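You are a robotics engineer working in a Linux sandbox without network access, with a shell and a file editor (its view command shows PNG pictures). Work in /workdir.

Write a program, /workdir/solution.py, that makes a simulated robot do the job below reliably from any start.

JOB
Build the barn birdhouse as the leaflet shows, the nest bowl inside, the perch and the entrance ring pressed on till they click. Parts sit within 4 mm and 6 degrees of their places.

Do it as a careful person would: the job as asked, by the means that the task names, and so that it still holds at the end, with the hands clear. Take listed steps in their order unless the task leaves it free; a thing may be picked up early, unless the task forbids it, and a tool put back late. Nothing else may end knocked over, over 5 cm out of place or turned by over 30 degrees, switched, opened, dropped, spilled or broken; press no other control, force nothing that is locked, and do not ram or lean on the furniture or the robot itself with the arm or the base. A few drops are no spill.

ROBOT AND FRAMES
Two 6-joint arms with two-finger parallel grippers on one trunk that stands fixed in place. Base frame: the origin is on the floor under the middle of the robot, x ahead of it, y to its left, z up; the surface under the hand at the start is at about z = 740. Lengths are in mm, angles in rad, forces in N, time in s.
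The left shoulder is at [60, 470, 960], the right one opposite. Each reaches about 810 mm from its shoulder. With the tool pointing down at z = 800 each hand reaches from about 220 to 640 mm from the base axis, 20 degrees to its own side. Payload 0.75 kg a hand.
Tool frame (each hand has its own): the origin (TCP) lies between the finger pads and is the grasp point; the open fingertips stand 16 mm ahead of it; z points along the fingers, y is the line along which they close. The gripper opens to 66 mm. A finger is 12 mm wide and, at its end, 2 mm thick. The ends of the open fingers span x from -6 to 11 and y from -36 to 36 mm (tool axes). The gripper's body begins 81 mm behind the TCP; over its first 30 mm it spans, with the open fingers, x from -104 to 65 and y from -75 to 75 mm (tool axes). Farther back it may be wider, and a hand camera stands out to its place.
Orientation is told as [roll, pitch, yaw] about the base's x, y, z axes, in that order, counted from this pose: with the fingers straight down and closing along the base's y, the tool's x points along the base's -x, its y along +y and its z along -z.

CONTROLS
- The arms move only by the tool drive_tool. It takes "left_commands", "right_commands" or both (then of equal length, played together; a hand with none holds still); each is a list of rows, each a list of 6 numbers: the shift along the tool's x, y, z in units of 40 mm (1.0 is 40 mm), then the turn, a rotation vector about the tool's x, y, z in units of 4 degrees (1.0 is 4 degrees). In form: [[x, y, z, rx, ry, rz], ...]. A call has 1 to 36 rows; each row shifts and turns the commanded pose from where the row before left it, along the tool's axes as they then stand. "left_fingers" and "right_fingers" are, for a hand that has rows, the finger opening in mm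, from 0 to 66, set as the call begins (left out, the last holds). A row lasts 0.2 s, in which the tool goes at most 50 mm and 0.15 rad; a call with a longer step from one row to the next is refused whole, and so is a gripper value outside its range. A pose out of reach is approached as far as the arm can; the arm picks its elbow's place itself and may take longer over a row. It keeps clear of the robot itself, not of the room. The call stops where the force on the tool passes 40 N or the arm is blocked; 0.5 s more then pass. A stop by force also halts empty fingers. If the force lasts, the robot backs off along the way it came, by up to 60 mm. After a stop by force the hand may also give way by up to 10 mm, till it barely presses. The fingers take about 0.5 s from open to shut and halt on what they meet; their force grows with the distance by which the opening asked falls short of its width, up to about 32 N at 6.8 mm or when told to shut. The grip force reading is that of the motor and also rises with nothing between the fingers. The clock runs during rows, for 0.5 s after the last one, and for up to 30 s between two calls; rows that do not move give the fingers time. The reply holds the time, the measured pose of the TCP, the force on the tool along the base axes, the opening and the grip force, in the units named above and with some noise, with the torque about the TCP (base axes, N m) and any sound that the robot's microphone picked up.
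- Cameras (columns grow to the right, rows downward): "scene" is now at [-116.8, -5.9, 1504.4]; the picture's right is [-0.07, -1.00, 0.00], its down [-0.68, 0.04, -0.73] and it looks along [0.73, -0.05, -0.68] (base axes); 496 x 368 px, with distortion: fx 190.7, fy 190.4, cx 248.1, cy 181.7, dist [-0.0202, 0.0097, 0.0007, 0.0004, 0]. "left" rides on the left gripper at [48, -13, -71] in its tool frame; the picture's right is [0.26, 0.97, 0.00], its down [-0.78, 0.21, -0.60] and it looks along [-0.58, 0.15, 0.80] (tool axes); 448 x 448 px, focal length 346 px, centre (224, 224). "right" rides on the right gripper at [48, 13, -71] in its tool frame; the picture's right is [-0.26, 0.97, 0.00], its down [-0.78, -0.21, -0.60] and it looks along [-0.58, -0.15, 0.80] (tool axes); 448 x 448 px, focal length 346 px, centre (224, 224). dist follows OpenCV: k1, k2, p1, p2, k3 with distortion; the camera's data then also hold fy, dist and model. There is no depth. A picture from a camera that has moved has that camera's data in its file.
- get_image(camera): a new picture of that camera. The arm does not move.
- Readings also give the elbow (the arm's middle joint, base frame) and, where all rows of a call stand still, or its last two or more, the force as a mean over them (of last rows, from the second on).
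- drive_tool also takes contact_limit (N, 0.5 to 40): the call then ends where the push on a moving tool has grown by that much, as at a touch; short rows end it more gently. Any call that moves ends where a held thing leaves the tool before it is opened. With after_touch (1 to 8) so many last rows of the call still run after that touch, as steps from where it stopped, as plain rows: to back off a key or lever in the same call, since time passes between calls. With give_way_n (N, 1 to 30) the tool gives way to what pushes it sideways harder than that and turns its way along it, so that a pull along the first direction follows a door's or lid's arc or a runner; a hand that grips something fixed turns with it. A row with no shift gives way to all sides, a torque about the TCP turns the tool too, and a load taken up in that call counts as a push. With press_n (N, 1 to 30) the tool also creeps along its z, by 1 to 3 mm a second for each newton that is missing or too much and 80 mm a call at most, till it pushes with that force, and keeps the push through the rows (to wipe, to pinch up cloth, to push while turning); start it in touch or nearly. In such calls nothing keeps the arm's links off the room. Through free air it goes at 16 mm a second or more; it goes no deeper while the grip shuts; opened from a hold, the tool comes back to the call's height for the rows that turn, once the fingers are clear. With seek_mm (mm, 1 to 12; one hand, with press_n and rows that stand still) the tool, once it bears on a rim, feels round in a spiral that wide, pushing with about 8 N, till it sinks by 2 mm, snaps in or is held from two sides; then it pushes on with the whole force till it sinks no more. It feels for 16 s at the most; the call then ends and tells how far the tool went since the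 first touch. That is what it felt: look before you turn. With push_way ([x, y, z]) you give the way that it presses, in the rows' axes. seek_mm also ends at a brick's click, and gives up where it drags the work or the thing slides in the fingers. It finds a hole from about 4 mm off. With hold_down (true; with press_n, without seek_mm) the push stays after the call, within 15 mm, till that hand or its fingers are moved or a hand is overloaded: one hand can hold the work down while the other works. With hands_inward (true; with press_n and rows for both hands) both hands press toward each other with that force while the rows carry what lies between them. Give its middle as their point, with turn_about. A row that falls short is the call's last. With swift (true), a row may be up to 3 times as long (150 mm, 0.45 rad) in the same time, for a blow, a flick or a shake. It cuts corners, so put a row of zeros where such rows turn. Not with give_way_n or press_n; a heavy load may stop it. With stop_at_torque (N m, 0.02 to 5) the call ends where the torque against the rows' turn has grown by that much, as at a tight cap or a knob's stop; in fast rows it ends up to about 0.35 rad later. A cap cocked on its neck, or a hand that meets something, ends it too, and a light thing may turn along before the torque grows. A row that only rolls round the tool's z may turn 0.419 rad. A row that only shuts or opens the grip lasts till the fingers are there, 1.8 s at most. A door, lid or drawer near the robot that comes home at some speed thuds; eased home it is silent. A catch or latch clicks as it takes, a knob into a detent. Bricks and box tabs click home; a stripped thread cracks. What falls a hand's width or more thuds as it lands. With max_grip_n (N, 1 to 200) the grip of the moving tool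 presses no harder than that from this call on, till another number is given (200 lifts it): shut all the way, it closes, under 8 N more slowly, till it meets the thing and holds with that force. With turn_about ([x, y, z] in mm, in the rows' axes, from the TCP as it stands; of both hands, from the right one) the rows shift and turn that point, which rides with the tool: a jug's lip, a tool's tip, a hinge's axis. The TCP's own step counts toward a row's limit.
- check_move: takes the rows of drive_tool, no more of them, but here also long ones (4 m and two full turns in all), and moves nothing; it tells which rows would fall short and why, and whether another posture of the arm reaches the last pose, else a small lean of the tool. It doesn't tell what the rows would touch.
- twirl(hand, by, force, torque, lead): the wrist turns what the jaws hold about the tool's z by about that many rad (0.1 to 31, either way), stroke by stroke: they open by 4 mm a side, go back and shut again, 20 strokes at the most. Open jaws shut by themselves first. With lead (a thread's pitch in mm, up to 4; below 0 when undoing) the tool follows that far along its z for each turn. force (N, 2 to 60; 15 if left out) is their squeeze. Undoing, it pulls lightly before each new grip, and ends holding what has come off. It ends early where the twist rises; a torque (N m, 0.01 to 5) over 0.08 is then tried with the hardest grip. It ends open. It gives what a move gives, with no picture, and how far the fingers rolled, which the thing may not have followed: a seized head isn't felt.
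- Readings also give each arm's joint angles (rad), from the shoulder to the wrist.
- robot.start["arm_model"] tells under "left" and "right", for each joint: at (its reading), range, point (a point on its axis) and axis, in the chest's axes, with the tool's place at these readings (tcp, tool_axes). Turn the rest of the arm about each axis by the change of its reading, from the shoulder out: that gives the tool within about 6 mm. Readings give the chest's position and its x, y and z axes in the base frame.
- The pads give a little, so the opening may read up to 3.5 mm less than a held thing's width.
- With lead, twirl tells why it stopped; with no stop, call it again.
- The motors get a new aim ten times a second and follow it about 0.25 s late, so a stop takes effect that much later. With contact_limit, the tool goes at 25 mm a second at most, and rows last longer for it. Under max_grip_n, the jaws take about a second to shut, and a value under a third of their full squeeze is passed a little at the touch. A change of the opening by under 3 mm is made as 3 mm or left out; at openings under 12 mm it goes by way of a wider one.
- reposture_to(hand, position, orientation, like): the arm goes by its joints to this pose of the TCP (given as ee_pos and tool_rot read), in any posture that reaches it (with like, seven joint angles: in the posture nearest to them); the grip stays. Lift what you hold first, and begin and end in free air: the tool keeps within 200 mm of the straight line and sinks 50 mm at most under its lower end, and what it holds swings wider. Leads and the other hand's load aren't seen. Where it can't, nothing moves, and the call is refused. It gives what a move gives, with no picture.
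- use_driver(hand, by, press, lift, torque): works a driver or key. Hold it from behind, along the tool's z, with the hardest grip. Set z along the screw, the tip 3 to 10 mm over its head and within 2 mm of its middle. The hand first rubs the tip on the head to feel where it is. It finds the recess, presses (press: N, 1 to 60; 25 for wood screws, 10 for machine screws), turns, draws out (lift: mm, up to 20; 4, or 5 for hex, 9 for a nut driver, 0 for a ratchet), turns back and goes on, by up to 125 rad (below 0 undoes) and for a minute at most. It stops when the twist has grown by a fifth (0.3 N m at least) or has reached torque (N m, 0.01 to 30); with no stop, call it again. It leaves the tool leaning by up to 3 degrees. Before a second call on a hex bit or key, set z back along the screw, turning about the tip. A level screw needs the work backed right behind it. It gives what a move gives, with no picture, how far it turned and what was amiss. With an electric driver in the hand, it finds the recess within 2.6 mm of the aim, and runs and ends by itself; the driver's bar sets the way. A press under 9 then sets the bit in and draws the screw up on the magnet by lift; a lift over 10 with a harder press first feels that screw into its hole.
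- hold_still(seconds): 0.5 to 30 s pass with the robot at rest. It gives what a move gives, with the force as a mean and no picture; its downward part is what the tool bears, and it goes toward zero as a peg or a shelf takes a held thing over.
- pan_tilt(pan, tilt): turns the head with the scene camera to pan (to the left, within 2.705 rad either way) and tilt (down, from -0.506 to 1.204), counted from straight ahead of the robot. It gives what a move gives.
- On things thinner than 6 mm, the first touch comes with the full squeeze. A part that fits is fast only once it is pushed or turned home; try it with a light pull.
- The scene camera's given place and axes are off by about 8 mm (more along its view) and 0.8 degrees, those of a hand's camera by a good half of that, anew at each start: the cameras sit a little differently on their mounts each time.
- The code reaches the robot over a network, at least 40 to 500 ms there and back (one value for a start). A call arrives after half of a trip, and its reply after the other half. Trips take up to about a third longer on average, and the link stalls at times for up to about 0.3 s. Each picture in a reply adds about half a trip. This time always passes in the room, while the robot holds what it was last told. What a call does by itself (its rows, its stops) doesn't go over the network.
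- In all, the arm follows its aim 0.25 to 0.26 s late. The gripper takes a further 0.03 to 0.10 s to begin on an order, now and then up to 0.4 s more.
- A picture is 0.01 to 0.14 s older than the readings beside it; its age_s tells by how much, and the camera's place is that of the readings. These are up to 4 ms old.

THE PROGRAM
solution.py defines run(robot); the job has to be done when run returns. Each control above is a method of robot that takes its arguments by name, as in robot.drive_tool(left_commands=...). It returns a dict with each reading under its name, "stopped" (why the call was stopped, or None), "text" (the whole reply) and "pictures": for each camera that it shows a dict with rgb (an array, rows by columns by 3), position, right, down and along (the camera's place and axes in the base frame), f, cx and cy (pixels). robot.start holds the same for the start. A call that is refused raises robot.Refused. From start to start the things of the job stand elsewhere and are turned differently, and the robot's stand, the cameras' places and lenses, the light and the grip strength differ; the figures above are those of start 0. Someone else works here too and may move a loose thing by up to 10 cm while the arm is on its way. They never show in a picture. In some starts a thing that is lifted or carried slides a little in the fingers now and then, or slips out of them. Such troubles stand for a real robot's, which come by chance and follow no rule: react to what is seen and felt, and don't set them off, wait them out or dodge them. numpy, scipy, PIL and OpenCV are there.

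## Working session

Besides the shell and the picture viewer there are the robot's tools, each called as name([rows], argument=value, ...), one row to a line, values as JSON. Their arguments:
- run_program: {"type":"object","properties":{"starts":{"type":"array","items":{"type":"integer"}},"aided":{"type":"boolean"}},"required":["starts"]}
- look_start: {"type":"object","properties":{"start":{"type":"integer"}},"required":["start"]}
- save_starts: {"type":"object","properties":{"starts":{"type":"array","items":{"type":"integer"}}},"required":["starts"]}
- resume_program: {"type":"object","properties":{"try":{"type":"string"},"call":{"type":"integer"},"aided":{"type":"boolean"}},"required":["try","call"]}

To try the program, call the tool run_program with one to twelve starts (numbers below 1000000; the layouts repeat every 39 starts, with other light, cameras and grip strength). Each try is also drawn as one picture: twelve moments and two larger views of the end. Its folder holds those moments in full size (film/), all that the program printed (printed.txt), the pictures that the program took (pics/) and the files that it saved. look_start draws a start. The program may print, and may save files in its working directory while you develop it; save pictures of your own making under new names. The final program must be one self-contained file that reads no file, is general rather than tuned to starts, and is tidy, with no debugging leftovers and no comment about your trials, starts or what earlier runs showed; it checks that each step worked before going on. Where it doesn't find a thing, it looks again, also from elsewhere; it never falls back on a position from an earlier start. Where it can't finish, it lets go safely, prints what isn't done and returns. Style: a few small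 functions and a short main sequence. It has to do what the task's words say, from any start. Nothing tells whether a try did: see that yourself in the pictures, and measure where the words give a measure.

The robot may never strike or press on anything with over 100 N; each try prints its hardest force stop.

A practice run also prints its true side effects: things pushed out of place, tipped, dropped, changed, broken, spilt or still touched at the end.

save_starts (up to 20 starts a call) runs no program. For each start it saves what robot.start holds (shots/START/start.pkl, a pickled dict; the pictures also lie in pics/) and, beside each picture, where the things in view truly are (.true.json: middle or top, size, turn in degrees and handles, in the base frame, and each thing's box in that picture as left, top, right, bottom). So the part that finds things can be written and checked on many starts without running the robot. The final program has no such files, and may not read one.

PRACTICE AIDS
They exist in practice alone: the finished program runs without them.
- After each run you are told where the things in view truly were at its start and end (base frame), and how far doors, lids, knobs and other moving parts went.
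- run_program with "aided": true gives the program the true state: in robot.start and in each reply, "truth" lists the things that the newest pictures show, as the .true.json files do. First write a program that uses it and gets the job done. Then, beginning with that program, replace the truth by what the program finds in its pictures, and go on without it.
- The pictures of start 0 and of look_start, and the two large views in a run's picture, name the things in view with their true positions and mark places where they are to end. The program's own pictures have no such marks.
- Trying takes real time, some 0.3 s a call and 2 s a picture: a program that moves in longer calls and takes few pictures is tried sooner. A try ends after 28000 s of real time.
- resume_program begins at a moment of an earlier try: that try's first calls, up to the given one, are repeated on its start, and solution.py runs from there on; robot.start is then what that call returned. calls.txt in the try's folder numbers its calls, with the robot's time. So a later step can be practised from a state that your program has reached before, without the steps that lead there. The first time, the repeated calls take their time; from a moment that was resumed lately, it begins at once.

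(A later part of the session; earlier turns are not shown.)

```bash
cd /workdir && cat src/s3*.py src/s4*.py src/s5*.py
```

```text
# ---------------------------------------------------------------- pictures

# Mean and spread of a paint's log brightness, log(red / green) and log(blue / green) on a face that looks up.
PAINTS = {
    "any": ((4.7, .17, -.25), (.8, .4, .4)),
    "board": ((4.85, .21, -.28), (.27, .045, .05)),
    "table": ((5.15, .15, -.26), (.25, .045, .06)),
    "wood": ((5.12, .19, -.33), (.32, .06, .08)),
    "white": ((5.36, .05, -.1), (.32, .05, .06)),
    "red": ((4.75, 1.05, -.33), (.35, .28, .16)),
    "green": ((4.65, -.49, -.74), (.33, .16, .18)),
    "teal": ((4.75, -.7, .02), (.33, .28, .11)),
    "deep": ((4.05, -.95, .06), (.4, .5, .15)),
    "yellow": ((4.92, .31, -1.08), (.33, .14, .3)),
    "ochre": ((4.2, .35, -.9), (.45, .2, .4)),
    "brown": ((4.48, .32, -.4), (.3, .09, .12)),
    "lining": ((4.3, .21, -.19), (.33, .07, .09)),
    "navy": ((4.38, .02, .05), (.33, .08, .12)),
    "shade": ((4.42, -.05, -.41), (.4, .3, .14)),
    "black": ((4.15, .05, -.07), (.38, .06, .08)),
}
PAINT = {name: i for i, name in enumerate(PAINTS)}
MEAN, SPREAD = np.array(list(PAINTS.values()), np.float32).transpose(1, 0, 2)
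PLAIN = np.array([PAINT[paint] for paint in "any board table white green teal yellow navy lining".split()]
                 + [PAINT[paint] + .5 for paint in "wood red teal yellow brown black".split()])
SIDELONG = np.float32([-.6, .08, -.09])


def expected(paint):
    """A paint's colour. The paint number's fraction grows as its face turns away from the light."""
    whole = np.asarray(paint).astype(int)
    return MEAN[whole] + SIDELONG * np.float32(2 * (paint - whole))[..., None]


def likeness(tint, paint):
    return np.exp(-.25 * (((tint - expected(paint)) / SPREAD[np.asarray(paint).astype(int)]) ** 2).sum(-1))


class Picture:
    """A camera's picture with its lens and the colour features."""

    def __init__(self, data, cast):
        self.rgb = data["rgb"]
        self.size = np.array(self.rgb.shape[1::-1])
        self.focal, self.centre = data["f"], np.array([data["cx"], data["cy"]]) - .5
        axes = np.c_[data["right"], data["down"], data["along"]]
        self.told = pose(Rotation.from_matrix(axes).as_matrix(), data["position"])
        self.light = ((self.rgb / 255) ** 2.2).astype(np.float32)
        red, green, blue = cv2.split(cv2.GaussianBlur(self.rgb.astype(np.float32), (0, 0), .7) + 8)
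        self.tint = np.log(np.dstack([(red + green + blue) / 3, red / green, blue / green])) - np.float32(cast)

    def classes(self):
        """The likeliest paint of each pixel."""
        odds = [likeness(self.tint, paint) ** 2 / SPREAD[int(paint)].prod() for paint in PLAIN]
        return PLAIN.astype(int)[np.argmax(odds, 0)]

    def project(self, points):
        return points[..., :2] / np.maximum(points[..., 2:], 3) * self.focal + self.centre

    def rays(self, pixels):
        flat = (np.asarray(pixels, float) - self.centre) / self.focal
        return np.concatenate([flat, np.ones_like(flat[..., :1])], -1)

    def inside(self, pixels, margin):
        return ((pixels > margin) & (pixels < self.size - 1 - margin)).all(-1)

    def render(self, items, onto=None):
        """Nearness (1 / depth) and paint of each pixel for shapes posed in the camera's frame."""
        near, paints = np.zeros((2, *self.size[::-1]), np.float32) if onto is None else np.array(onto)
        for shape, frame in items:
            for loops, paint in shape.faces:
                loops = [carry(frame, loop) for loop in loops]
                depths, pixels = loops[0][:, 2], [self.project(loop) for loop in loops]
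                low = np.maximum(np.floor(pixels[0].min(0)), 0).astype(int)
                high = np.minimum(np.ceil(pixels[0].max(0)) + 1, self.size).astype(int)
                if depths.max() < 5 or (high <= low).any():
                    continue
                moment = loops[0].T @ np.roll(loops[0], -1, 0)
                normal = (moment - moment.T)[[1, 2, 0], [2, 0, 1]]
                normal /= normal @ loops[0][0] + 1e-9
                dim = np.clip(1.001 + unit(normal) @ self.told[2, :3], 0, 1.3) / 2
                mask = np.zeros((high - low)[::-1], np.uint8)
                cv2.fillPoly(mask, [np.int32((loop - low) * 16) for loop in pixels], 1, shift=4)
                u, v = [(np.arange(low[k], high[k]) - self.centre[k]) * normal[k] / self.focal for k in (0, 1)]
                value = np.clip(u + v[:, None] + normal[2], 1 / depths.max(), 1 / max(depths.min(), 5))
                window = np.s_[low[1]:high[1], low[0]:high[0]]
                front = (mask > 0) & (value > near[window])
                near[window][front], paints[window][front] = value[front], PAINT[paint] + dim
        return near, paints


def sample(image, pixels, way=cv2.INTER_LINEAR):
    pixels = pixels.astype(np.float32)
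    return cv2.remap(image, pixels[..., 0], pixels[..., 1], way, borderMode=cv2.BORDER_REPLICATE)


class Outline:
    """The visible edges of a posed shape, and how well the picture bears them out nearby."""

    def __init__(self, picture, shape, frame, backdrop, most=360):
        near, paints = picture.render([(shape, frame)], backdrop)
        self.shown, self.paints = near > backdrop[0], paints
        points, along, facing = shape.edges.transpose(1, 0, 2)
        seen = carry(frame, points)
        pixels = picture.project(seen)
        tangent = picture.project(carry(frame, points + along * .1)) - pixels
        farthest = sample(cv2.erode(near, np.ones((3, 3))), pixels[None], cv2.INTER_NEAREST)[0]
        keep = (seen[:, 2] > 20) & picture.inside(pixels, 4) & (farthest * (seen[:, 2] - .7) < 1)
        keep &= np.abs((facing @ frame[:3, :3].T * unit(seen)).sum(1)) < .12
        keep &= norm(tangent, axis=1) * seen[:, 2] > .025 * picture.focal
        keep = np.flatnonzero(keep)
        keep = keep[::1 + len(keep) // most]
        self.picture, self.count = picture, len(keep)
        self.points, self.pixels, self.depth = points[keep], pixels[keep], seen[keep, 2]
        self.normal = unit(tangent[keep])[:, ::-1] * [-1, 1]
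        if self.count:
            sides = self.pixels[:, None] + self.normal[:, None] * np.array([[-2.2], [2.2]])
            self.sides = sample(paints, sides, cv2.INTER_NEAREST)
            self.unlike = np.abs(self.sides[:, 0] - self.sides[:, 1]) > .2
        across = (np.c_[self.normal, -(self.normal * picture.rays(self.pixels)[:, :2]).sum(1)]
                  * picture.focal / self.depth[:, None]) @ frame[:3, :3]
        self.slope = np.c_[across, np.cross(self.points, across)]

    def scan(self, reach):
        """Scores half-pixel steps across every edge sample."""
        self.steps = np.arange(-reach - 2.5, reach + 2.51, .5)
        line = self.pixels[:, None] + self.normal[:, None] * self.steps[:, None]
        aside = self.normal[:, None, ::-1] * [1, -1]
        light = sum(sample(self.picture.light, line + k * aside, cv2.INTER_CUBIC) for k in (-1, 0, 1)) / 3
        tint = sample(self.picture.tint, line)
        self.steps = self.steps[5:-5]
        self.rise = norm(light[:, 6:-4] - light[:, 4:-6], axis=2)
        contrast = self.rise / (norm(light[:, 5:-5], axis=2) + .03)
        left, right = self.sides[:, :1], self.sides[:, 1:]
        before, after = tint[:, :-10], tint[:, 10:]
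        fits = (likeness(before, left) + .1) * (likeness(after, right) + .1)
        swapped = likeness(before, right) * likeness(after, left)
        self.score = np.tanh(contrast / .12) ** 2 * fits ** .5 * fits / (fits + swapped * self.unlike[:, None])
        peak = np.zeros_like(self.rise, bool)
        peak[:, 1:-1] = (self.rise[:, 1:-1] >= self.rise[:, 2:]) & (self.rise[:, 1:-1] > self.rise[:, :-2])
        self.score *= peak

    def support(self, offsets, blur):
        """Mean score of each row of pixel offsets, forgiving errors of about blur pixels."""
        soft = self.score.copy()
        for k in range(1, min(int(5 * blur), len(self.steps) - 1) + 1):
            fade = np.exp(-.5 * (k / 2 / blur) ** 2)
            soft[:, k:] = np.maximum(soft[:, k:], self.score[:, :-k] * fade)
            soft[:, :-k] = np.maximum(soft[:, :-k], self.score[:, k:] * fade)
        index = np.clip(np.rint((offsets - self.steps[0]) * 2).astype(int), 0, len(self.steps) - 1)
        return soft[np.arange(self.count), index].mean(-1)

    def nearest(self, offsets, blur):
        """Offset and score of the best edge near the expected offset of every sample."""
        rows = np.arange(self.count)
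        weighed = self.score * np.exp(-.5 * ((self.steps - offsets[:, None]) / blur) ** 2)
        best = np.clip(weighed.argmax(1), 1, len(self.steps) - 2)
        a, b, c = [self.rise[rows, best + k] for k in (-1, 0, 1)]
        fine = np.clip(.25 * (a - c) / np.minimum(a - 2 * b + c, -1e-9), -.25, .25)
        return self.steps[best] + fine, self.score[rows, best]


def search(outline, mean, cover, rng):
    """The likeliest small motion of the shape, by sampling ever more narrowly."""
    centre, width, penalty = mean, cover * 1.3, inv(cover) * .6 / min(outline.count, 120)
    for _ in range(6):
        draws = rng.multivariate_normal(centre, width, 700, method="eigh")
        blur = np.sqrt(np.mean(((outline.slope @ width) * outline.slope).sum(1)))
        value = outline.support(draws @ outline.slope.T, np.clip(blur * .35, .7, 4))
        value -= (((draws - mean) @ penalty) * (draws - mean)).sum(1) * .25
        best = draws[np.argsort(-value)[:25]]
        centre, width = best[:12].mean(0), np.cov(best.T) * .9 + width * .08
        if blur < 1.5:
            break
    return centre


def polish(outline, twist, mean, cover):
    """Least squares on the nearest edges. Gives the motion and the picture's share of the equations."""
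    error = np.hypot(.35, .17 * outline.picture.focal / outline.depth)
    for blur in (2, 1.5, 1, 1):
        found, score = outline.nearest(outline.slope @ twist, blur)
        miss = (found - outline.slope @ twist) / (error * blur * 1.2)
        weight = np.minimum(score * 2, 1) / (1 + miss ** 2) ** 2
        scaled = outline.slope.T * weight / error ** 2 / max(1, weight.sum() / 40)
        matrix, vector = scaled @ outline.slope, scaled @ found
        twist = np.linalg.solve(matrix + inv(cover), vector + inv(cover) @ mean)
    contrast = norm(np.diff(expected(outline.sides), axis=1)[:, 0] / [.7, .4, .4], axis=1)
    telling = np.clip(contrast ** 2, .15, 1)
    return twist, matrix, vector, (score * np.exp(-.25 * miss ** 2)) @ telling / telling.sum()


class Fit:
    """A shape's pose in the camera's frame, refined on the picture from an uncertain guess."""

    def __init__(self, picture, shape, guess, cover, backdrop, seed=0):
        self.frame, self.quality, self.count, self.surprise, self.fill = guess, 0, 0, 0, 0
        rng, width = np.random.default_rng(seed), cover
        for turn in range(3):
            outline = Outline(picture, shape, self.frame, backdrop)
            self.count = outline.count
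            if outline.count < 8:
                self.quality = 0
                return
            doubt = np.sqrt(((outline.slope @ width) * outline.slope).sum(1))
            outline.scan(int(np.clip(np.percentile(doubt, 90) * 3 + 3, 4, 40)))
            mean = to_twist(inv(self.frame) @ guess)
            twist = search(outline, np.zeros(6), width, rng) if doubt.mean() > .8 else np.zeros(6)
            twist, self.matrix, vector, self.quality = polish(outline, twist, mean, cover)
            self.vector = vector - self.matrix @ twist
            self.frame = self.frame @ to_pose(twist)
            moved = np.abs(outline.slope @ twist).mean()
            width = inv(inv(cover) + self.matrix / (1 + moved ** 2 * 4))
            if moved < .7:
                break
        self.fill = likeness(picture.tint[outline.shown], outline.paints[outline.shown]).sum() / (outline.shown.sum() + 1)
        offset = to_twist(inv(guess) @ self.frame)
        self.surprise = np.sqrt(offset @ inv(cover) @ offset)

# ---------------------------------------------------------------- the arms' kinematics

HANDS = ("left", "right")
OTHER = dict(zip(HANDS, HANDS[::-1]))
SHOULDER = {"left": np.array([60, 470, 959.9]), "right": np.array([60, -470, 959.9])}
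UPPER, FORE, HAND = 305.94, 300, 199.7
DOWN = np.diag([-1., 1, -1])
PAD = np.array([3.8, 0, 10])
# Joints: heading, upper arm from the vertical, elbow bend, forearm roll, wrist bend, tool roll.
LOWEST = np.array([-2, -1.2, .47, -2.95, .25, -2.95])
HIGHEST = np.array([2, 1.37, 2.5, 2.95, 2.1, 2.95])
LEVERS = np.array([500, 500, 350, 150, 200, 60])
# Spheres (x, y, z, radius) round the gripper's rail, its camera housings and the wrist.
BODY = np.array([(x, y, -88, 22) for x in (-12, 10) for y in (-62, -37, -12, 12, 37, 62)] + [
    (x, y, z, 22) for x, z in ((-103, -112), (-78, -121), (-48, -121)) for y in (-14, 14)] + [
    (52, -14, -78, 19), (52, 14, -78, 19), (30, 0, -90, 20), (-6, 0, -118, 36), (0, 0, -160, 37), (0, 0, -200, 38)], float)


def swivel(axis, angles):
    cross = np.cross(np.eye(3), axis)
    angles = np.asarray(angles)[..., None, None]
    return np.eye(3) + np.sin(angles) * cross + (1 - np.cos(angles)) * (cross @ cross)


def chain(hand, joints):
    """Orientations of the six links, and the places of elbow and wrist."""
    links = list(itertools.accumulate(
        [swivel(axis, joints[..., k]) for k, axis in enumerate((Z, Y, Y, Z, Y, Z))], np.matmul))
    elbow = SHOULDER[hand] + links[1][..., 2] * UPPER
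    return links, elbow, elbow + links[2][..., 2] * FORE


def forward(hand, joints):
    links, _, wrist = chain(hand, joints)
    tool = np.zeros(joints.shape[:-1] + (4, 4)) + EYE
    tool[..., :3, :3], tool[..., :3, 3] = links[5], wrist + links[5][..., 2] * HAND
    return tool


def backward(hand, tool):
    tool = np.asarray(tool)
    x, y, z = np.moveaxis(tool[..., :3, 3] - tool[..., :3, 2] * HAND - SHOULDER[hand], -1, 0)
    bend = np.arccos(np.clip((x * x + y * y + z * z - UPPER ** 2 - FORE ** 2) / (2 * UPPER * FORE), -1, 1))
    heading = np.arctan2(y, x)
    lift = np.arctan2(np.hypot(x, y), z) - np.arctan2(FORE * np.sin(bend), UPPER + FORE * np.cos(bend))
    rest = swivel(Y, -lift - bend) @ swivel(Z, -heading) @ tool[..., :3, :3]
    return np.stack([heading, lift, bend, np.arctan2(rest[..., 1, 2], rest[..., 0, 2]),
                     np.arccos(np.clip(rest[..., 2, 2], -1, 1)),
                     np.arctan2(rest[..., 2, 1], -rest[..., 2, 0])], -1)


def screws(hand, joints):
    """Motion of the tool (at the base frame's origin) for a small turn of each joint."""
    links, elbow, wrist = chain(hand, joints)
    axes = np.array([link[:, k] for link, k in zip(links, (2, 1, 1, 2, 1, 2))])
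    return np.c_[np.cross([SHOULDER[hand]] * 2 + [elbow] + [wrist] * 3, axes), axes].T


def leeway(joints):
    """How far the joints are from their limits; negative when out of reach."""
    return np.minimum(joints - LOWEST, HIGHEST - joints).min(-1)


def spheres(hand, joints, opening):
    """Centres and radii of spheres that cover an arm, for rows of joint angles."""
    fingers = np.vstack([finger_section(opening, side, z) for side in (-1, 1) for z in (16, 8, 0, -10, -22, -36, -52, -70)])
    links, elbow, wrist = chain(hand, joints)
    local = np.vstack([fingers, BODY[:, :3]]) + [0, 0, HAND]
    arm = [wrist + (elbow - wrist) * share for share in (.17, .35, .55, .77, 1)]
    centres = np.concatenate([wrist[:, None] + local @ links[5].transpose(0, 2, 1), np.stack(arm, 1)], 1)
    return centres, np.r_[np.where(fingers[:, 2] > 12, -2.5, 0), BODY[:, 3], 36, 38, 38, 38, 45]

# ---------------------------------------------------------------- what is where

JOINT_DOUBT = np.array([.015, .008, .01, .035, .03, .035])
TRUNK = [(shift(-60, 0, 805), np.array([230, 600, 35]))] + [
    (shift(*SHOULDER[hand][:2], 920), np.array([75, 75, 90])) for hand in HANDS]


class World:
    """A Kalman filter over the joints' zero errors, the cameras' mounts and the poses of all things."""

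    def __init__(self):
        names = [*HANDS, "left eye", "right eye", "scene eye", *SHAPES]
        self.slot = {name: slice(6 * i, 6 * i + 6) for i, name in enumerate(names)}
        self.state, self.cover = np.zeros(6 * len(names)), np.zeros((6 * len(names),) * 2)
        self.parent, self.base, self.read, self.opening = {}, {}, {}, {}
        for hand in HANDS:
            self.cover[self.slot[hand], self.slot[hand]] = np.diag(JOINT_DOUBT ** 2)

    def put(self, name, parent, frame, cover):
        slot = self.slot[name]
        self.parent[name], self.base[name] = parent, frame
        self.state[slot] = self.cover[slot] = self.cover[:, slot] = 0
        self.cover[slot, slot] = cover

    def loosen(self, name, cover):
        self.cover[self.slot[name], self.slot[name]] += cover

    def slack(self, name):
        """How a thing may have slid: in the fingers, in its seat or on the board."""
        holder = self.parent[name]
        if holder in HANDS:
            move, cover = adjoint(self.pose(holder, name) @ shift(PAD)), spread(np.array([1, .2, 1]), np.array([1.5, 2, .6]))
        elif holder in (None, "board") and name not in RACKED:
            move, cover = adjoint(pose(self.pose(name)[:3, :3].T)), spread(np.array([1, 1, .1]), np.array([.1, .1, .8]))
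        else:
            move, cover = np.eye(6), spread(.3, np.array([1, .4, .3] if "gable" in name else [.7, .7, 1]))
        return move @ cover @ move.T

    def slacken(self, name, scale=1):
        self.loosen(name, self.slack(name) * scale ** 2)

    def forget(self, name):
        self.parent.pop(name, None)

    def known(self):
        return [name for name in SHAPES if name in self.parent]

    def joints(self, hand):
        return self.read[hand] + self.state[self.slot[hand]]

    def shape(self, name):
        return fingers_shape(self.opening[name]) if name in HANDS else SHAPES[name]

    def locate(self, name):
        """The pose in the base frame, and how it moves with the state."""
        slope = np.zeros((6, len(self.state)))
        if name is None:
            return EYE, slope
        if name in HANDS:
            slope[:, self.slot[name]] = screws(name, self.joints(name))
            return forward(name, self.joints(name)), slope
        frame, slope = self.locate(self.parent[name])
        frame = frame @ self.base[name] @ to_pose(self.state[self.slot[name]])
        slope[:, self.slot[name]] = adjoint(frame)
        return frame, slope

    def pose(self, name, within=None):
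        return inv(self.locate(within)[0]) @ self.locate(name)[0]

    def relate(self, name, within):
        (frame, slope), (outer, outer_slope) = self.locate(name), self.locate(within)
        return inv(outer) @ frame, adjoint(inv(frame)) @ (slope - outer_slope)

    def doubt(self, name, within):
        slope = self.relate(name, within)[1]
        return slope @ self.cover @ slope.T + spread(.12, .07)

    def fuse(self, name, eye, fit):
        start = self.state.copy()
        for _ in range(3):
            frame, slope = self.relate(name, eye)
            miss = to_twist(inv(frame) @ fit.frame) + slope @ (self.state - start)
            gain = self.cover @ slope.T @ inv(np.eye(6) + fit.matrix @ self.doubt(name, eye))
            self.state = start + gain @ (fit.matrix @ miss + fit.vector)
        self.cover -= gain @ fit.matrix @ slope @ self.cover
        self.cover = (self.cover + self.cover.T) / 2

    def obstacles(self, ignore=(), ground=True):
        """Inverse poses and half sizes of all boxes, with or without the board's top."""
        boxes = list(TRUNK)
        for name in self.known():
            if name not in ignore:
                frame = self.pose(name)
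                boxes += [(frame @ shift(box.mean(0)), (box[1] - box[0]) / 2)
                          for box in SHAPES[name].boxes[name == "board" and not ground:]]
        return inv(np.array([frame for frame, _ in boxes])), np.array([half for _, half in boxes])


def distances(points, obstacles, ground=True):
    """Distance of each point from the nearest box or the table; negative inside."""
    frames, halves = obstacles
    flat = points.reshape(-1, 3).astype(np.float32)
    out = flat[:, 2] - TABLE * ground
    for frame, half in zip(frames.astype(np.float32), halves.astype(np.float32)):
        beyond = np.abs(flat @ frame[:3, :3].T + frame[:3, 3]) - half
        outside = np.maximum(beyond, 0)
        inside = np.minimum(np.maximum(np.maximum(beyond[:, 0], beyond[:, 1]), beyond[:, 2]), 0)
        out = np.minimum(out, np.sqrt(np.einsum("ij,ij->i", outside, outside)) + inside)
    return out.reshape(points.shape[:-1])


class Room:
    """The free space for one arm, with the other arm and all things as they stand."""

    def __init__(self, world, hand, ignore=(), rival=None):
        self.hand, other = hand, OTHER[hand]
        self.obstacles = world.obstacles(ignore)
        rival = world.joints(other)[None] if rival is None else np.atleast_2d(rival)
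        centres, radii = spheres(other, rival, world.opening[other])
        keep = (radii > 0) | (np.arange(len(radii)) % 4 == 2)
        self.rival = centres[:, keep].reshape(-1, 3), np.tile(np.maximum(radii[keep], 9), len(rival))

    def free(self, points):
        centres, radii = self.rival
        squares = (points ** 2).sum(-1)[..., None] - 2 * points @ centres.T + (centres ** 2).sum(-1)
        return np.minimum(distances(points, self.obstacles), (np.sqrt(np.abs(squares)) - radii).min(-1))

    def clearance(self, joints, opening, load=None):
        """Least clearance of the arm, and of the points that it carries, for each row of joint angles."""
        joints = np.atleast_2d(joints)
        centres, radii = spheres(self.hand, joints, opening)
        if load is not None:
            tools = forward(self.hand, joints)
            centres = np.concatenate([centres, load @ tools[:, :3, :3].transpose(0, 2, 1) + tools[:, None, :3, 3]], 1)
            radii = np.r_[radii, np.zeros(len(load))]
        return (self.free(centres) - radii).min(1)
```

```bash
cd /workdir && cat src/s6*.py src/s7*.py
```

```text
# ---------------------------------------------------------------- moving an arm

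PARK = {"left": np.array([-.25, -.45, 1.95, 0, 1.45, 0]), "right": np.array([.25, -.45, 1.95, 0, 1.45, 0])}
DRAG = np.array([2.6, 17.6, 7.4, 2, 2, 2.5]) / 1000
OPEN = 66


def read_pose(reply, hand):
    turn = Rotation.from_euler("xyz", reply[hand + "_tool_rot"]).as_matrix()
    return pose(turn @ DOWN, reply[hand + "_ee_pos"])


def rows_between(first, second, mm):
    """Joint rows from the first posture (left out) to the second, about mm apart."""
    count = 1 + int(np.abs((second - first) * LEVERS.clip(300)).max() / mm)
    return np.linspace(first, second, count + 1)[1:]


def route(room, start, goal, opening, load=None, margin=22):
    """Postures joined by straight joint moves that keep clear of everything."""
    ends = np.minimum(room.clearance([start, goal], opening, load) - 2, margin)

    def passable(first, second):
        rows = rows_between(first, second, 22)
        need = [end + .1 * norm((rows - joints) * LEVERS, axis=1) for end, joints in zip(ends, (start, goal))]
        need = np.minimum(np.minimum(*need), margin)
        return all((room.clearance(rows[k::3], opening, load) >= need[k::3]).all() for k in range(min(3, len(rows)))[::-1])

    def raised(joints):
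        tool = forward(room.hand, joints)
        ways = [Z * 60, Z * 140, Z * 50 - tool[:3, 2] * 50, Z * 110 - tool[:3, 2] * 90, -tool[:3, 2] * 70]
        return [*backward(room.hand, [shift(way) @ tool for way in ways]), joints - [0, .15, 0, 0, 0, 0],
                joints - [0, .4, -.15, 0, 0, 0]]

    rng = np.random.default_rng(0)
    vias = raised(start) + raised(goal) + [PARK[room.hand]]
    vias += [start + (goal - start) * rng.uniform(0, 1, 6) + rng.normal([0, -.3, .1, 0, 0, 0], .25) for _ in range(30)]
    vias = [via for via in vias if leeway(via) > 0 and room.clearance(via, opening, load)[0] > 8]
    nodes = np.array([start, goal] + vias)
    length = norm((nodes[:, None] - nodes) * LEVERS, axis=2) + 40
    queue, done = [(length[0, 1], 0, [0])], set()
    while queue:
        _, cost, way = heapq.heappop(queue)
        if way[-1] in done or len(way) > 1 and not passable(nodes[way[-2]], nodes[way[-1]]):
            continue
        if way[-1] == 1:
            return nodes[way]
        done.add(way[-1])
        for node in set(range(len(nodes))) - done:
            total = cost + length[way[-1], node]
            heapq.heappush(queue, (total + length[node, 1], total, way + [node]))
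    if margin > 8:
        return route(room, start, goal, opening, load, margin - 8)
    raise Trouble(f"the {room.hand} arm finds no free way")


class Arm:
    """Drives one arm in true joint angles, making up for the friction in its soft joints."""

    def __init__(self, robot, world, hand):
        self.robot, self.world, self.hand = robot, world, hand
        self.sag, self.drag, self.sense = np.array([0, -.004, -.001, 0, 0, 0]), DRAG, np.zeros(6)
        self.command, self.load = read_pose(robot.start, hand), None
        self.note(robot.start)
        self.aim = self.joints()

    def joints(self):
        return self.world.joints(self.hand)

    def tool(self):
        return forward(self.hand, self.joints())

    def note(self, reply):
        for hand in HANDS:
            self.world.read[hand] = backward(hand, read_pose(reply, hand))
            self.world.opening[hand] = reply[hand + "_gripper_width"]
        self.reply = reply

    def send(self, commands, fingers=None):
        """Plays rows of commanded joint angles."""
        zero = self.joints() - self.world.read[self.hand]
        poses = [self.command]
        for target in forward(self.hand, np.atleast_2d(commands) - zero):
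            mm, degrees = gap(poses[-1], target)
            count = 1 + int(max(mm / 48, degrees / 8.2))
            poses += [between(poses[-1], target, (k + 1) / count) for k in range(count)]
        rows = [to_twist(inv(a) @ b) * np.repeat([1 / 40, 45 / np.pi], 3) for a, b in zip(poses, poses[1:])]
        grip = {} if fingers is None else {self.hand + "_fingers": float(fingers)}
        self.heard = ""
        for first in range(0, len(rows), 36):
            chunk = np.array(rows[first:first + 36]).tolist()
            self.note(self.robot.drive_tool(**{self.hand + "_commands": chunk}, **grip))
            self.heard += str(self.reply.get("heard", ""))
            self.command = poses[first + len(chunk)]
            if self.reply["stopped"]:
                self.command, self.aim = read_pose(self.reply, self.hand), self.joints()
                self.sense = np.zeros(6)
                raise Trouble(f"the {self.hand} arm was stopped")
            if "out of reach" in self.reply["text"]:
                self.command, self.aim = read_pose(self.reply, self.hand), self.joints()
                raise Trouble(f"the {self.hand} arm fell short")

    def lead(self, joints):
        """The command that takes the joints on to these angles, across their dead bands."""
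        change, self.aim = joints - self.aim, joints
        self.sense = np.where(np.abs(change) * LEVERS > .12, np.sign(change), self.sense)
        return joints + self.sag + self.sense * self.drag

    def learn(self, before):
        """Corrects sag and drag by where the joints came to rest after a free move."""
        short = np.clip(self.aim - self.joints(), -.02, .02) * np.abs(self.sense)
        stuck = np.abs(self.joints() - before) < .0006
        short = np.where(stuck, np.clip(short * 2, -.004, .004), short)
        self.sag = self.sag + short * [.35, .6, .4, .35, .35, .3]
        self.drag = np.clip(self.drag + np.clip(short * self.sense, -.004, .004) * .1, DRAG * .4, DRAG * 1.7)

    def follow(self, rows, fingers=None, free=True):
        """Plays rows of joint angles. A move in touch goes on from the last aim, a free one from where the arm is."""
        before = self.joints()
        self.aim = before if free else self.aim
        commands = [self.lead(joints) for joints in rows]
        self.send(commands + commands[-1:], fingers)
        if free:
            self.learn(before)

    def settle(self, tool, point=(0, 0, 0), within=.8, axis=Z):
        """Corrects the pose till the point (in the tool's frame) is in place, most exactly across the axis."""
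        total = np.zeros(3)
        for _ in range(8):
            now = self.tool()
            miss, turn = carry(tool, point) - carry(now, point), gap(now, tool)[1]
            total += miss
            log('      settle', miss, round(turn, 2))
            if norm(miss - .6 * (miss @ axis) * axis) < within and turn < within + .2 or norm(total) > 2 * norm(miss) + 6:
                return
            self.sense = np.zeros(6)
            self.follow(backward(self.hand, [tool]))

    def line(self, tool, mm):
        distance, degrees = gap(self.tool(), tool)
        count = 1 + int(max(distance, degrees * 3) / mm)
        rows = backward(self.hand, [between(self.tool(), tool, (k + 1) / count) for k in range(count)])
        if leeway(rows).min() < -.07 or np.abs(np.diff(np.r_[[self.joints()], rows], axis=0)).max() > .6:
            raise Trouble(f"the {self.hand} arm can't go straight there")
        return rows

    def glide(self, tool, mm=10, fingers=None, free=True):
        self.follow(self.line(tool, mm), fingers, free)

    def haul(self, way):
        """Draws what the hand grips along a way, leading the soft arm by as much as it takes."""
        start, lead = self.tool(), np.zeros(3)
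        for _ in range(9):
            miss = start[:3, 3] + way - self.tool()[:3, 3]
            log('      haul', miss, lead, self.reply[self.hand + '_ft_force'])
            if miss @ unit(way) < 4:
                return
            leads = np.linspace(lead, lead + unit(miss) * min(norm(miss), 16), 6)[1:]
            self.follow(backward(self.hand, [shift(lead) @ start for lead in leads]), free=False)
            lead = leads[-1]

    def carried(self):
        return carry(self.world.pose(self.load, self.hand), HULLS[self.load]) if self.load else None

    def travel(self, goal, fingers=None):
        """Goes round everything to a posture; after a stop by force it goes on more slowly."""
        opening = max(self.world.opening[self.hand], fingers or 0)
        for pace in np.array([1, .5, .3]) * {None: 38, "floor": 20}.get(self.load, 28):
            way = route(Room(self.world, self.hand, [self.load]), self.joints(), goal, opening, self.carried())
            rows = np.vstack([rows_between(a, b, pace * min(a[2], b[2], 1)) for a, b in zip(way, way[1:])])
            braking = [rows[-2] * (1 - share) + rows[-1] * share for share in (.65, .9, 1)] if len(rows) > 1 else rows
            with contextlib.suppress(Trouble):
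                return self.follow(np.vstack([rows[:-1], braking]), fingers)
        raise Trouble(f"the {self.hand} arm is held up")

    def park(self):
        if norm((self.joints() - PARK[self.hand]) * LEVERS) > 40:
            self.travel(PARK[self.hand])

    def grip(self, opening):
        self.aim, self.sense = self.joints(), np.zeros(6)
        self.send([self.aim + self.sag] * 4, opening)
        return self.world.opening[self.hand]


HULLS = {name: shape.hull() for name, shape in SHAPES.items() if name != "board"}

# ---------------------------------------------------------------- looking and finding

def rests(lift, step, span, lying=EYE):
    return [shift(0, 0, lift) @ spin(Z, yaw) @ lying for yaw in range(0, span, step)]


# For things that lie about: their paint, the area it shows (mm2) and the ways they may rest.
LOOSE = {
    "board": ("red", (5000, 90000), [EYE]),
    "floor": ("green", (2500, 45000), rests(26, 15, 360)),
    "bowl": ("brown", (500, 5000), rests(0, 1, 1)),
    "ring": ("white", (300, 2600), rests(6, 1, 1)),
    "perch": ("yellow", (130, 900), rests(6.5, 15, 360, spin(Y, 90))),
    "beam": ("white", (700, 7500), rests(4, 10, 180) + rests(7, 10, 360, spin(Y, 90))),
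    "cupola": ("white", (300, 2600), rests(0, 15, 90)),
    "hat": ("teal", (400, 3000), rests(0, 15, 180)),
}
STOCK = stock_shape()


class Eyes:
    """Takes pictures and keeps the world up to date with them."""

    def __init__(self, robot, world):
        self.robot, self.world = robot, world
        self.cast = {camera: np.zeros(3) for camera in (*HANDS, "scene")}
        self.mount = {}
        for hand in HANDS:
            self.mount[hand] = inv(read_pose(robot.start, hand)) @ Picture(robot.start["pictures"][hand], 0).told
            world.put(hand + " eye", hand, self.mount[hand], spread(4.5, .45))

    def take(self, camera):
        world = self.world
        self.picture = Picture(self.robot.get_image(camera=camera)["pictures"][camera], self.cast[camera])
        self.eye = camera + " eye"
        if camera in HANDS:
            world.read[camera] = backward(camera, self.picture.told @ inv(self.mount[camera]))
        else:
            world.put(self.eye, None, self.picture.told, spread(7, .8))
        bare = self.backdrop(None)[1].astype(int) == PAINT["board"]
        if bare.sum() > 8000:
            self.cast[camera] += (np.median(self.picture.tint[bare], 0) - MEAN[PAINT["board"]]) * [.15, .4, .4]

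    def backdrop(self, without):
        """Rendering of everything known but one thing."""
        world, view = self.world, inv(self.world.pose(self.eye))
        names = [name for name in world.known() + list(HANDS) if name != without]
        near, paints = self.picture.render([(world.shape(name), view @ world.pose(name)) for name in names])
        for hand in HANDS:
            centres, radii = spheres(hand, world.joints(hand)[None], 0)
            for centre, radius in zip(carry(view, centres[0]), radii * .9):
                if radius > 0 and centre[2] > radius * 1.5:
                    place = tuple(self.picture.project(centre).astype(int).tolist())
                    cv2.circle(near, place, int(radius * self.picture.focal / centre[2]), 1 / centre[2], -1)
        return near, paints

    def fit(self, name, backdrop, shape=None, slack=0):
        return Fit(self.picture, shape or self.world.shape(name), self.world.pose(name, self.eye),
                   self.world.doubt(name, self.eye) + slack, backdrop)

    def measure(self, name, scales=(0, 2.5, 6)):
        """Refines a thing's pose on the last picture, allowing for more and more slip. False if it isn't there."""
        backdrop, trials = self.backdrop(name), []
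        for scale, least in zip(scales, (.28, .4, .46)):
            slack = self.world.slack(name) * scale ** 2
            fit = self.last = self.fit(name, backdrop, slack=slack)
            sound = fit.count >= 20 and fit.fill > .3 and fit.surprise < 7
            trials.append(((fit.quality - least) * sound, -scale, fit, slack))
            if trials[-1][0] > .16 or fit.count < 12:
                break
        margin, _, fit, slack = max(trials)
        self.last, self.scale = fit, _
        if margin > 0:
            self.world.loosen(name, slack)
            self.world.fuse(name, self.eye, fit)
        return margin > 0

    def in_view(self, name):
        centre = carry(self.world.pose(name, self.eye), SHAPES[name].boxes[0].mean(0))
        return 30 < centre[2] < 480 and self.picture.inside(self.picture.project(centre), 0)

    def measure_all(self, names):
        return [name for name in names if name != "board" and self.in_view(name) and self.measure(name, [0])]

    def ground(self, pixel, z):
        camera = self.world.pose(self.eye)
        ray = camera[:3, :3] @ self.picture.rays(pixel)
        return camera[:3, 3] + ray * (z - camera[2, 3]) / min(ray[2], -.05)

    def blobs(self, name, backdrop):
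        """Patches of a thing's paint that nothing known accounts for."""
        paint, (least, most), _ = LOOSE[name]
        taken = cv2.dilate(np.uint8(backdrop[1] >= PAINT["wood"]), np.ones((5, 5))) > 0
        mask = np.uint8((self.picture.classes == PAINT[paint]) & ~taken)
        mask = cv2.morphologyEx(mask, cv2.MORPH_OPEN, np.ones((2, 2)))
        joined = cv2.dilate(mask, np.ones((13, 13) if name in ("board", "floor") else (3, 3)))
        count, labels = cv2.connectedComponents(joined)
        found = []
        for blob in [(labels == k) & (mask > 0) for k in range(1, count) if (labels == k).sum() > 25]:
            place = self.ground(np.argwhere(blob).mean(0)[::-1], BOARD + 15)
            area = blob.sum() * (carry(inv(self.world.pose(self.eye)), place)[2] / self.picture.focal) ** 2
            if least < area < most and 190 < place[0] < 800 and -720 < place[1] < 560:
                found.append((area, place, blob))
        return sorted(found, key=lambda item: -item[0])[:5]

    def overlay(self, name, shape, frame, blob, backdrop):
        """Slides a resting shape under a blob. Gives how well the two agree, and the pose."""
        view, middle, agree = inv(self.world.pose(self.eye)), np.argwhere(blob).mean(0)[::-1], 0
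        for _ in range(2):
            near, paints = self.picture.render([(shape, view @ frame)], backdrop)
            shown = (paints.astype(int) == PAINT[LOOSE[name][0]]) & (near > backdrop[0])
            shown &= (paints % 1 < .25) | (LOOSE[name][0] != "white")
            if not shown.any():
                return 0, frame
            centre = np.argwhere(shown).mean(0)[::-1]
            frame = shift(self.ground(middle, BOARD + 15) - self.ground(centre, BOARD + 15)) @ frame
            shown = np.roll(shown, np.rint(middle - centre).astype(int), (1, 0))
            agree = (shown & blob).sum() / (shown | blob).sum()
        return agree, frame

    def rest(self, name, frame, mm, degrees):
        """Notes a thing as lying on the board, on the table, or tilted over the board's edge."""
        sink, tilt, ground = .4, .3, "board" if name == "floor" else None
        if name not in ("board", "floor"):
            beyond = (np.abs(carry(inv(self.world.pose("board")) @ frame, HULLS[name])[:, :2]) - [170, 400]).max(1)
            drop = 6 if beyond.min() > 4 else 2 if beyond.max() > -4 else 0
            frame = shift(0, 0, BOARD - drop - carry(frame, HULLS[name])[:, 2].min()) @ frame
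            sink, tilt, ground = (2.5, 8, None) if drop == 2 else (.7, .7, None if drop else "board")
        turn = adjoint(pose(frame[:3, :3].T))
        cover = turn @ spread(np.array([mm, mm, sink]), np.array([tilt, tilt, degrees])) @ turn.T
        self.world.put(name, ground, inv(self.world.pose(ground)) @ frame, cover)

    def spot(self, name):
        """Searches the whole of the last picture for a loose thing."""
        world, shape = self.world, STOCK if name == "board" else SHAPES[name]
        world.forget(name)
        backdrop, trials = self.backdrop(name), []
        for _, place, blob in self.blobs(name, backdrop):
            if name not in ("board", "floor") and (blob[[1, -2]].any() or blob[:, [1, -2]].any()):
                continue
            starts = [shift(place[:2] - (name == "board") * np.array([80, 250]), BOARD) @ rest for rest in LOOSE[name][2]]
            laid = sorted([self.overlay(name, shape, start, blob, backdrop) for start in starts], key=lambda item: -item[0])
            for agree, frame in laid[:6]:
                if agree > max(.3, laid[0][0] * .6):
                    self.rest(name, frame, 15 if name in ("board", "floor") else 6, 2 if name == "board" else 8)
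                    fit = self.fit(name, backdrop, shape)
                    whole = self.picture.inside(self.picture.project(carry(fit.frame, shape.edges[:, 0])), 0).mean()
                    sure = min(1, fit.count / 40, whole / .8, fit.fill / .55)
                    trials.append((fit.quality * sure + agree * .15, fit, frame))
                    world.forget(name)
        score, fit, frame = max(trials, key=lambda trial: trial[0], default=(0, None, None))
        if score > .45:
            self.rest(name, frame, 25, 12)
            world.fuse(name, self.eye, fit)
        return score > .45

    def glimpses(self, name):
        """Places on the last picture where a thing that isn't found may be."""
        return [place for _, place, _ in self.blobs(name, self.backdrop(name))[:2]]
```

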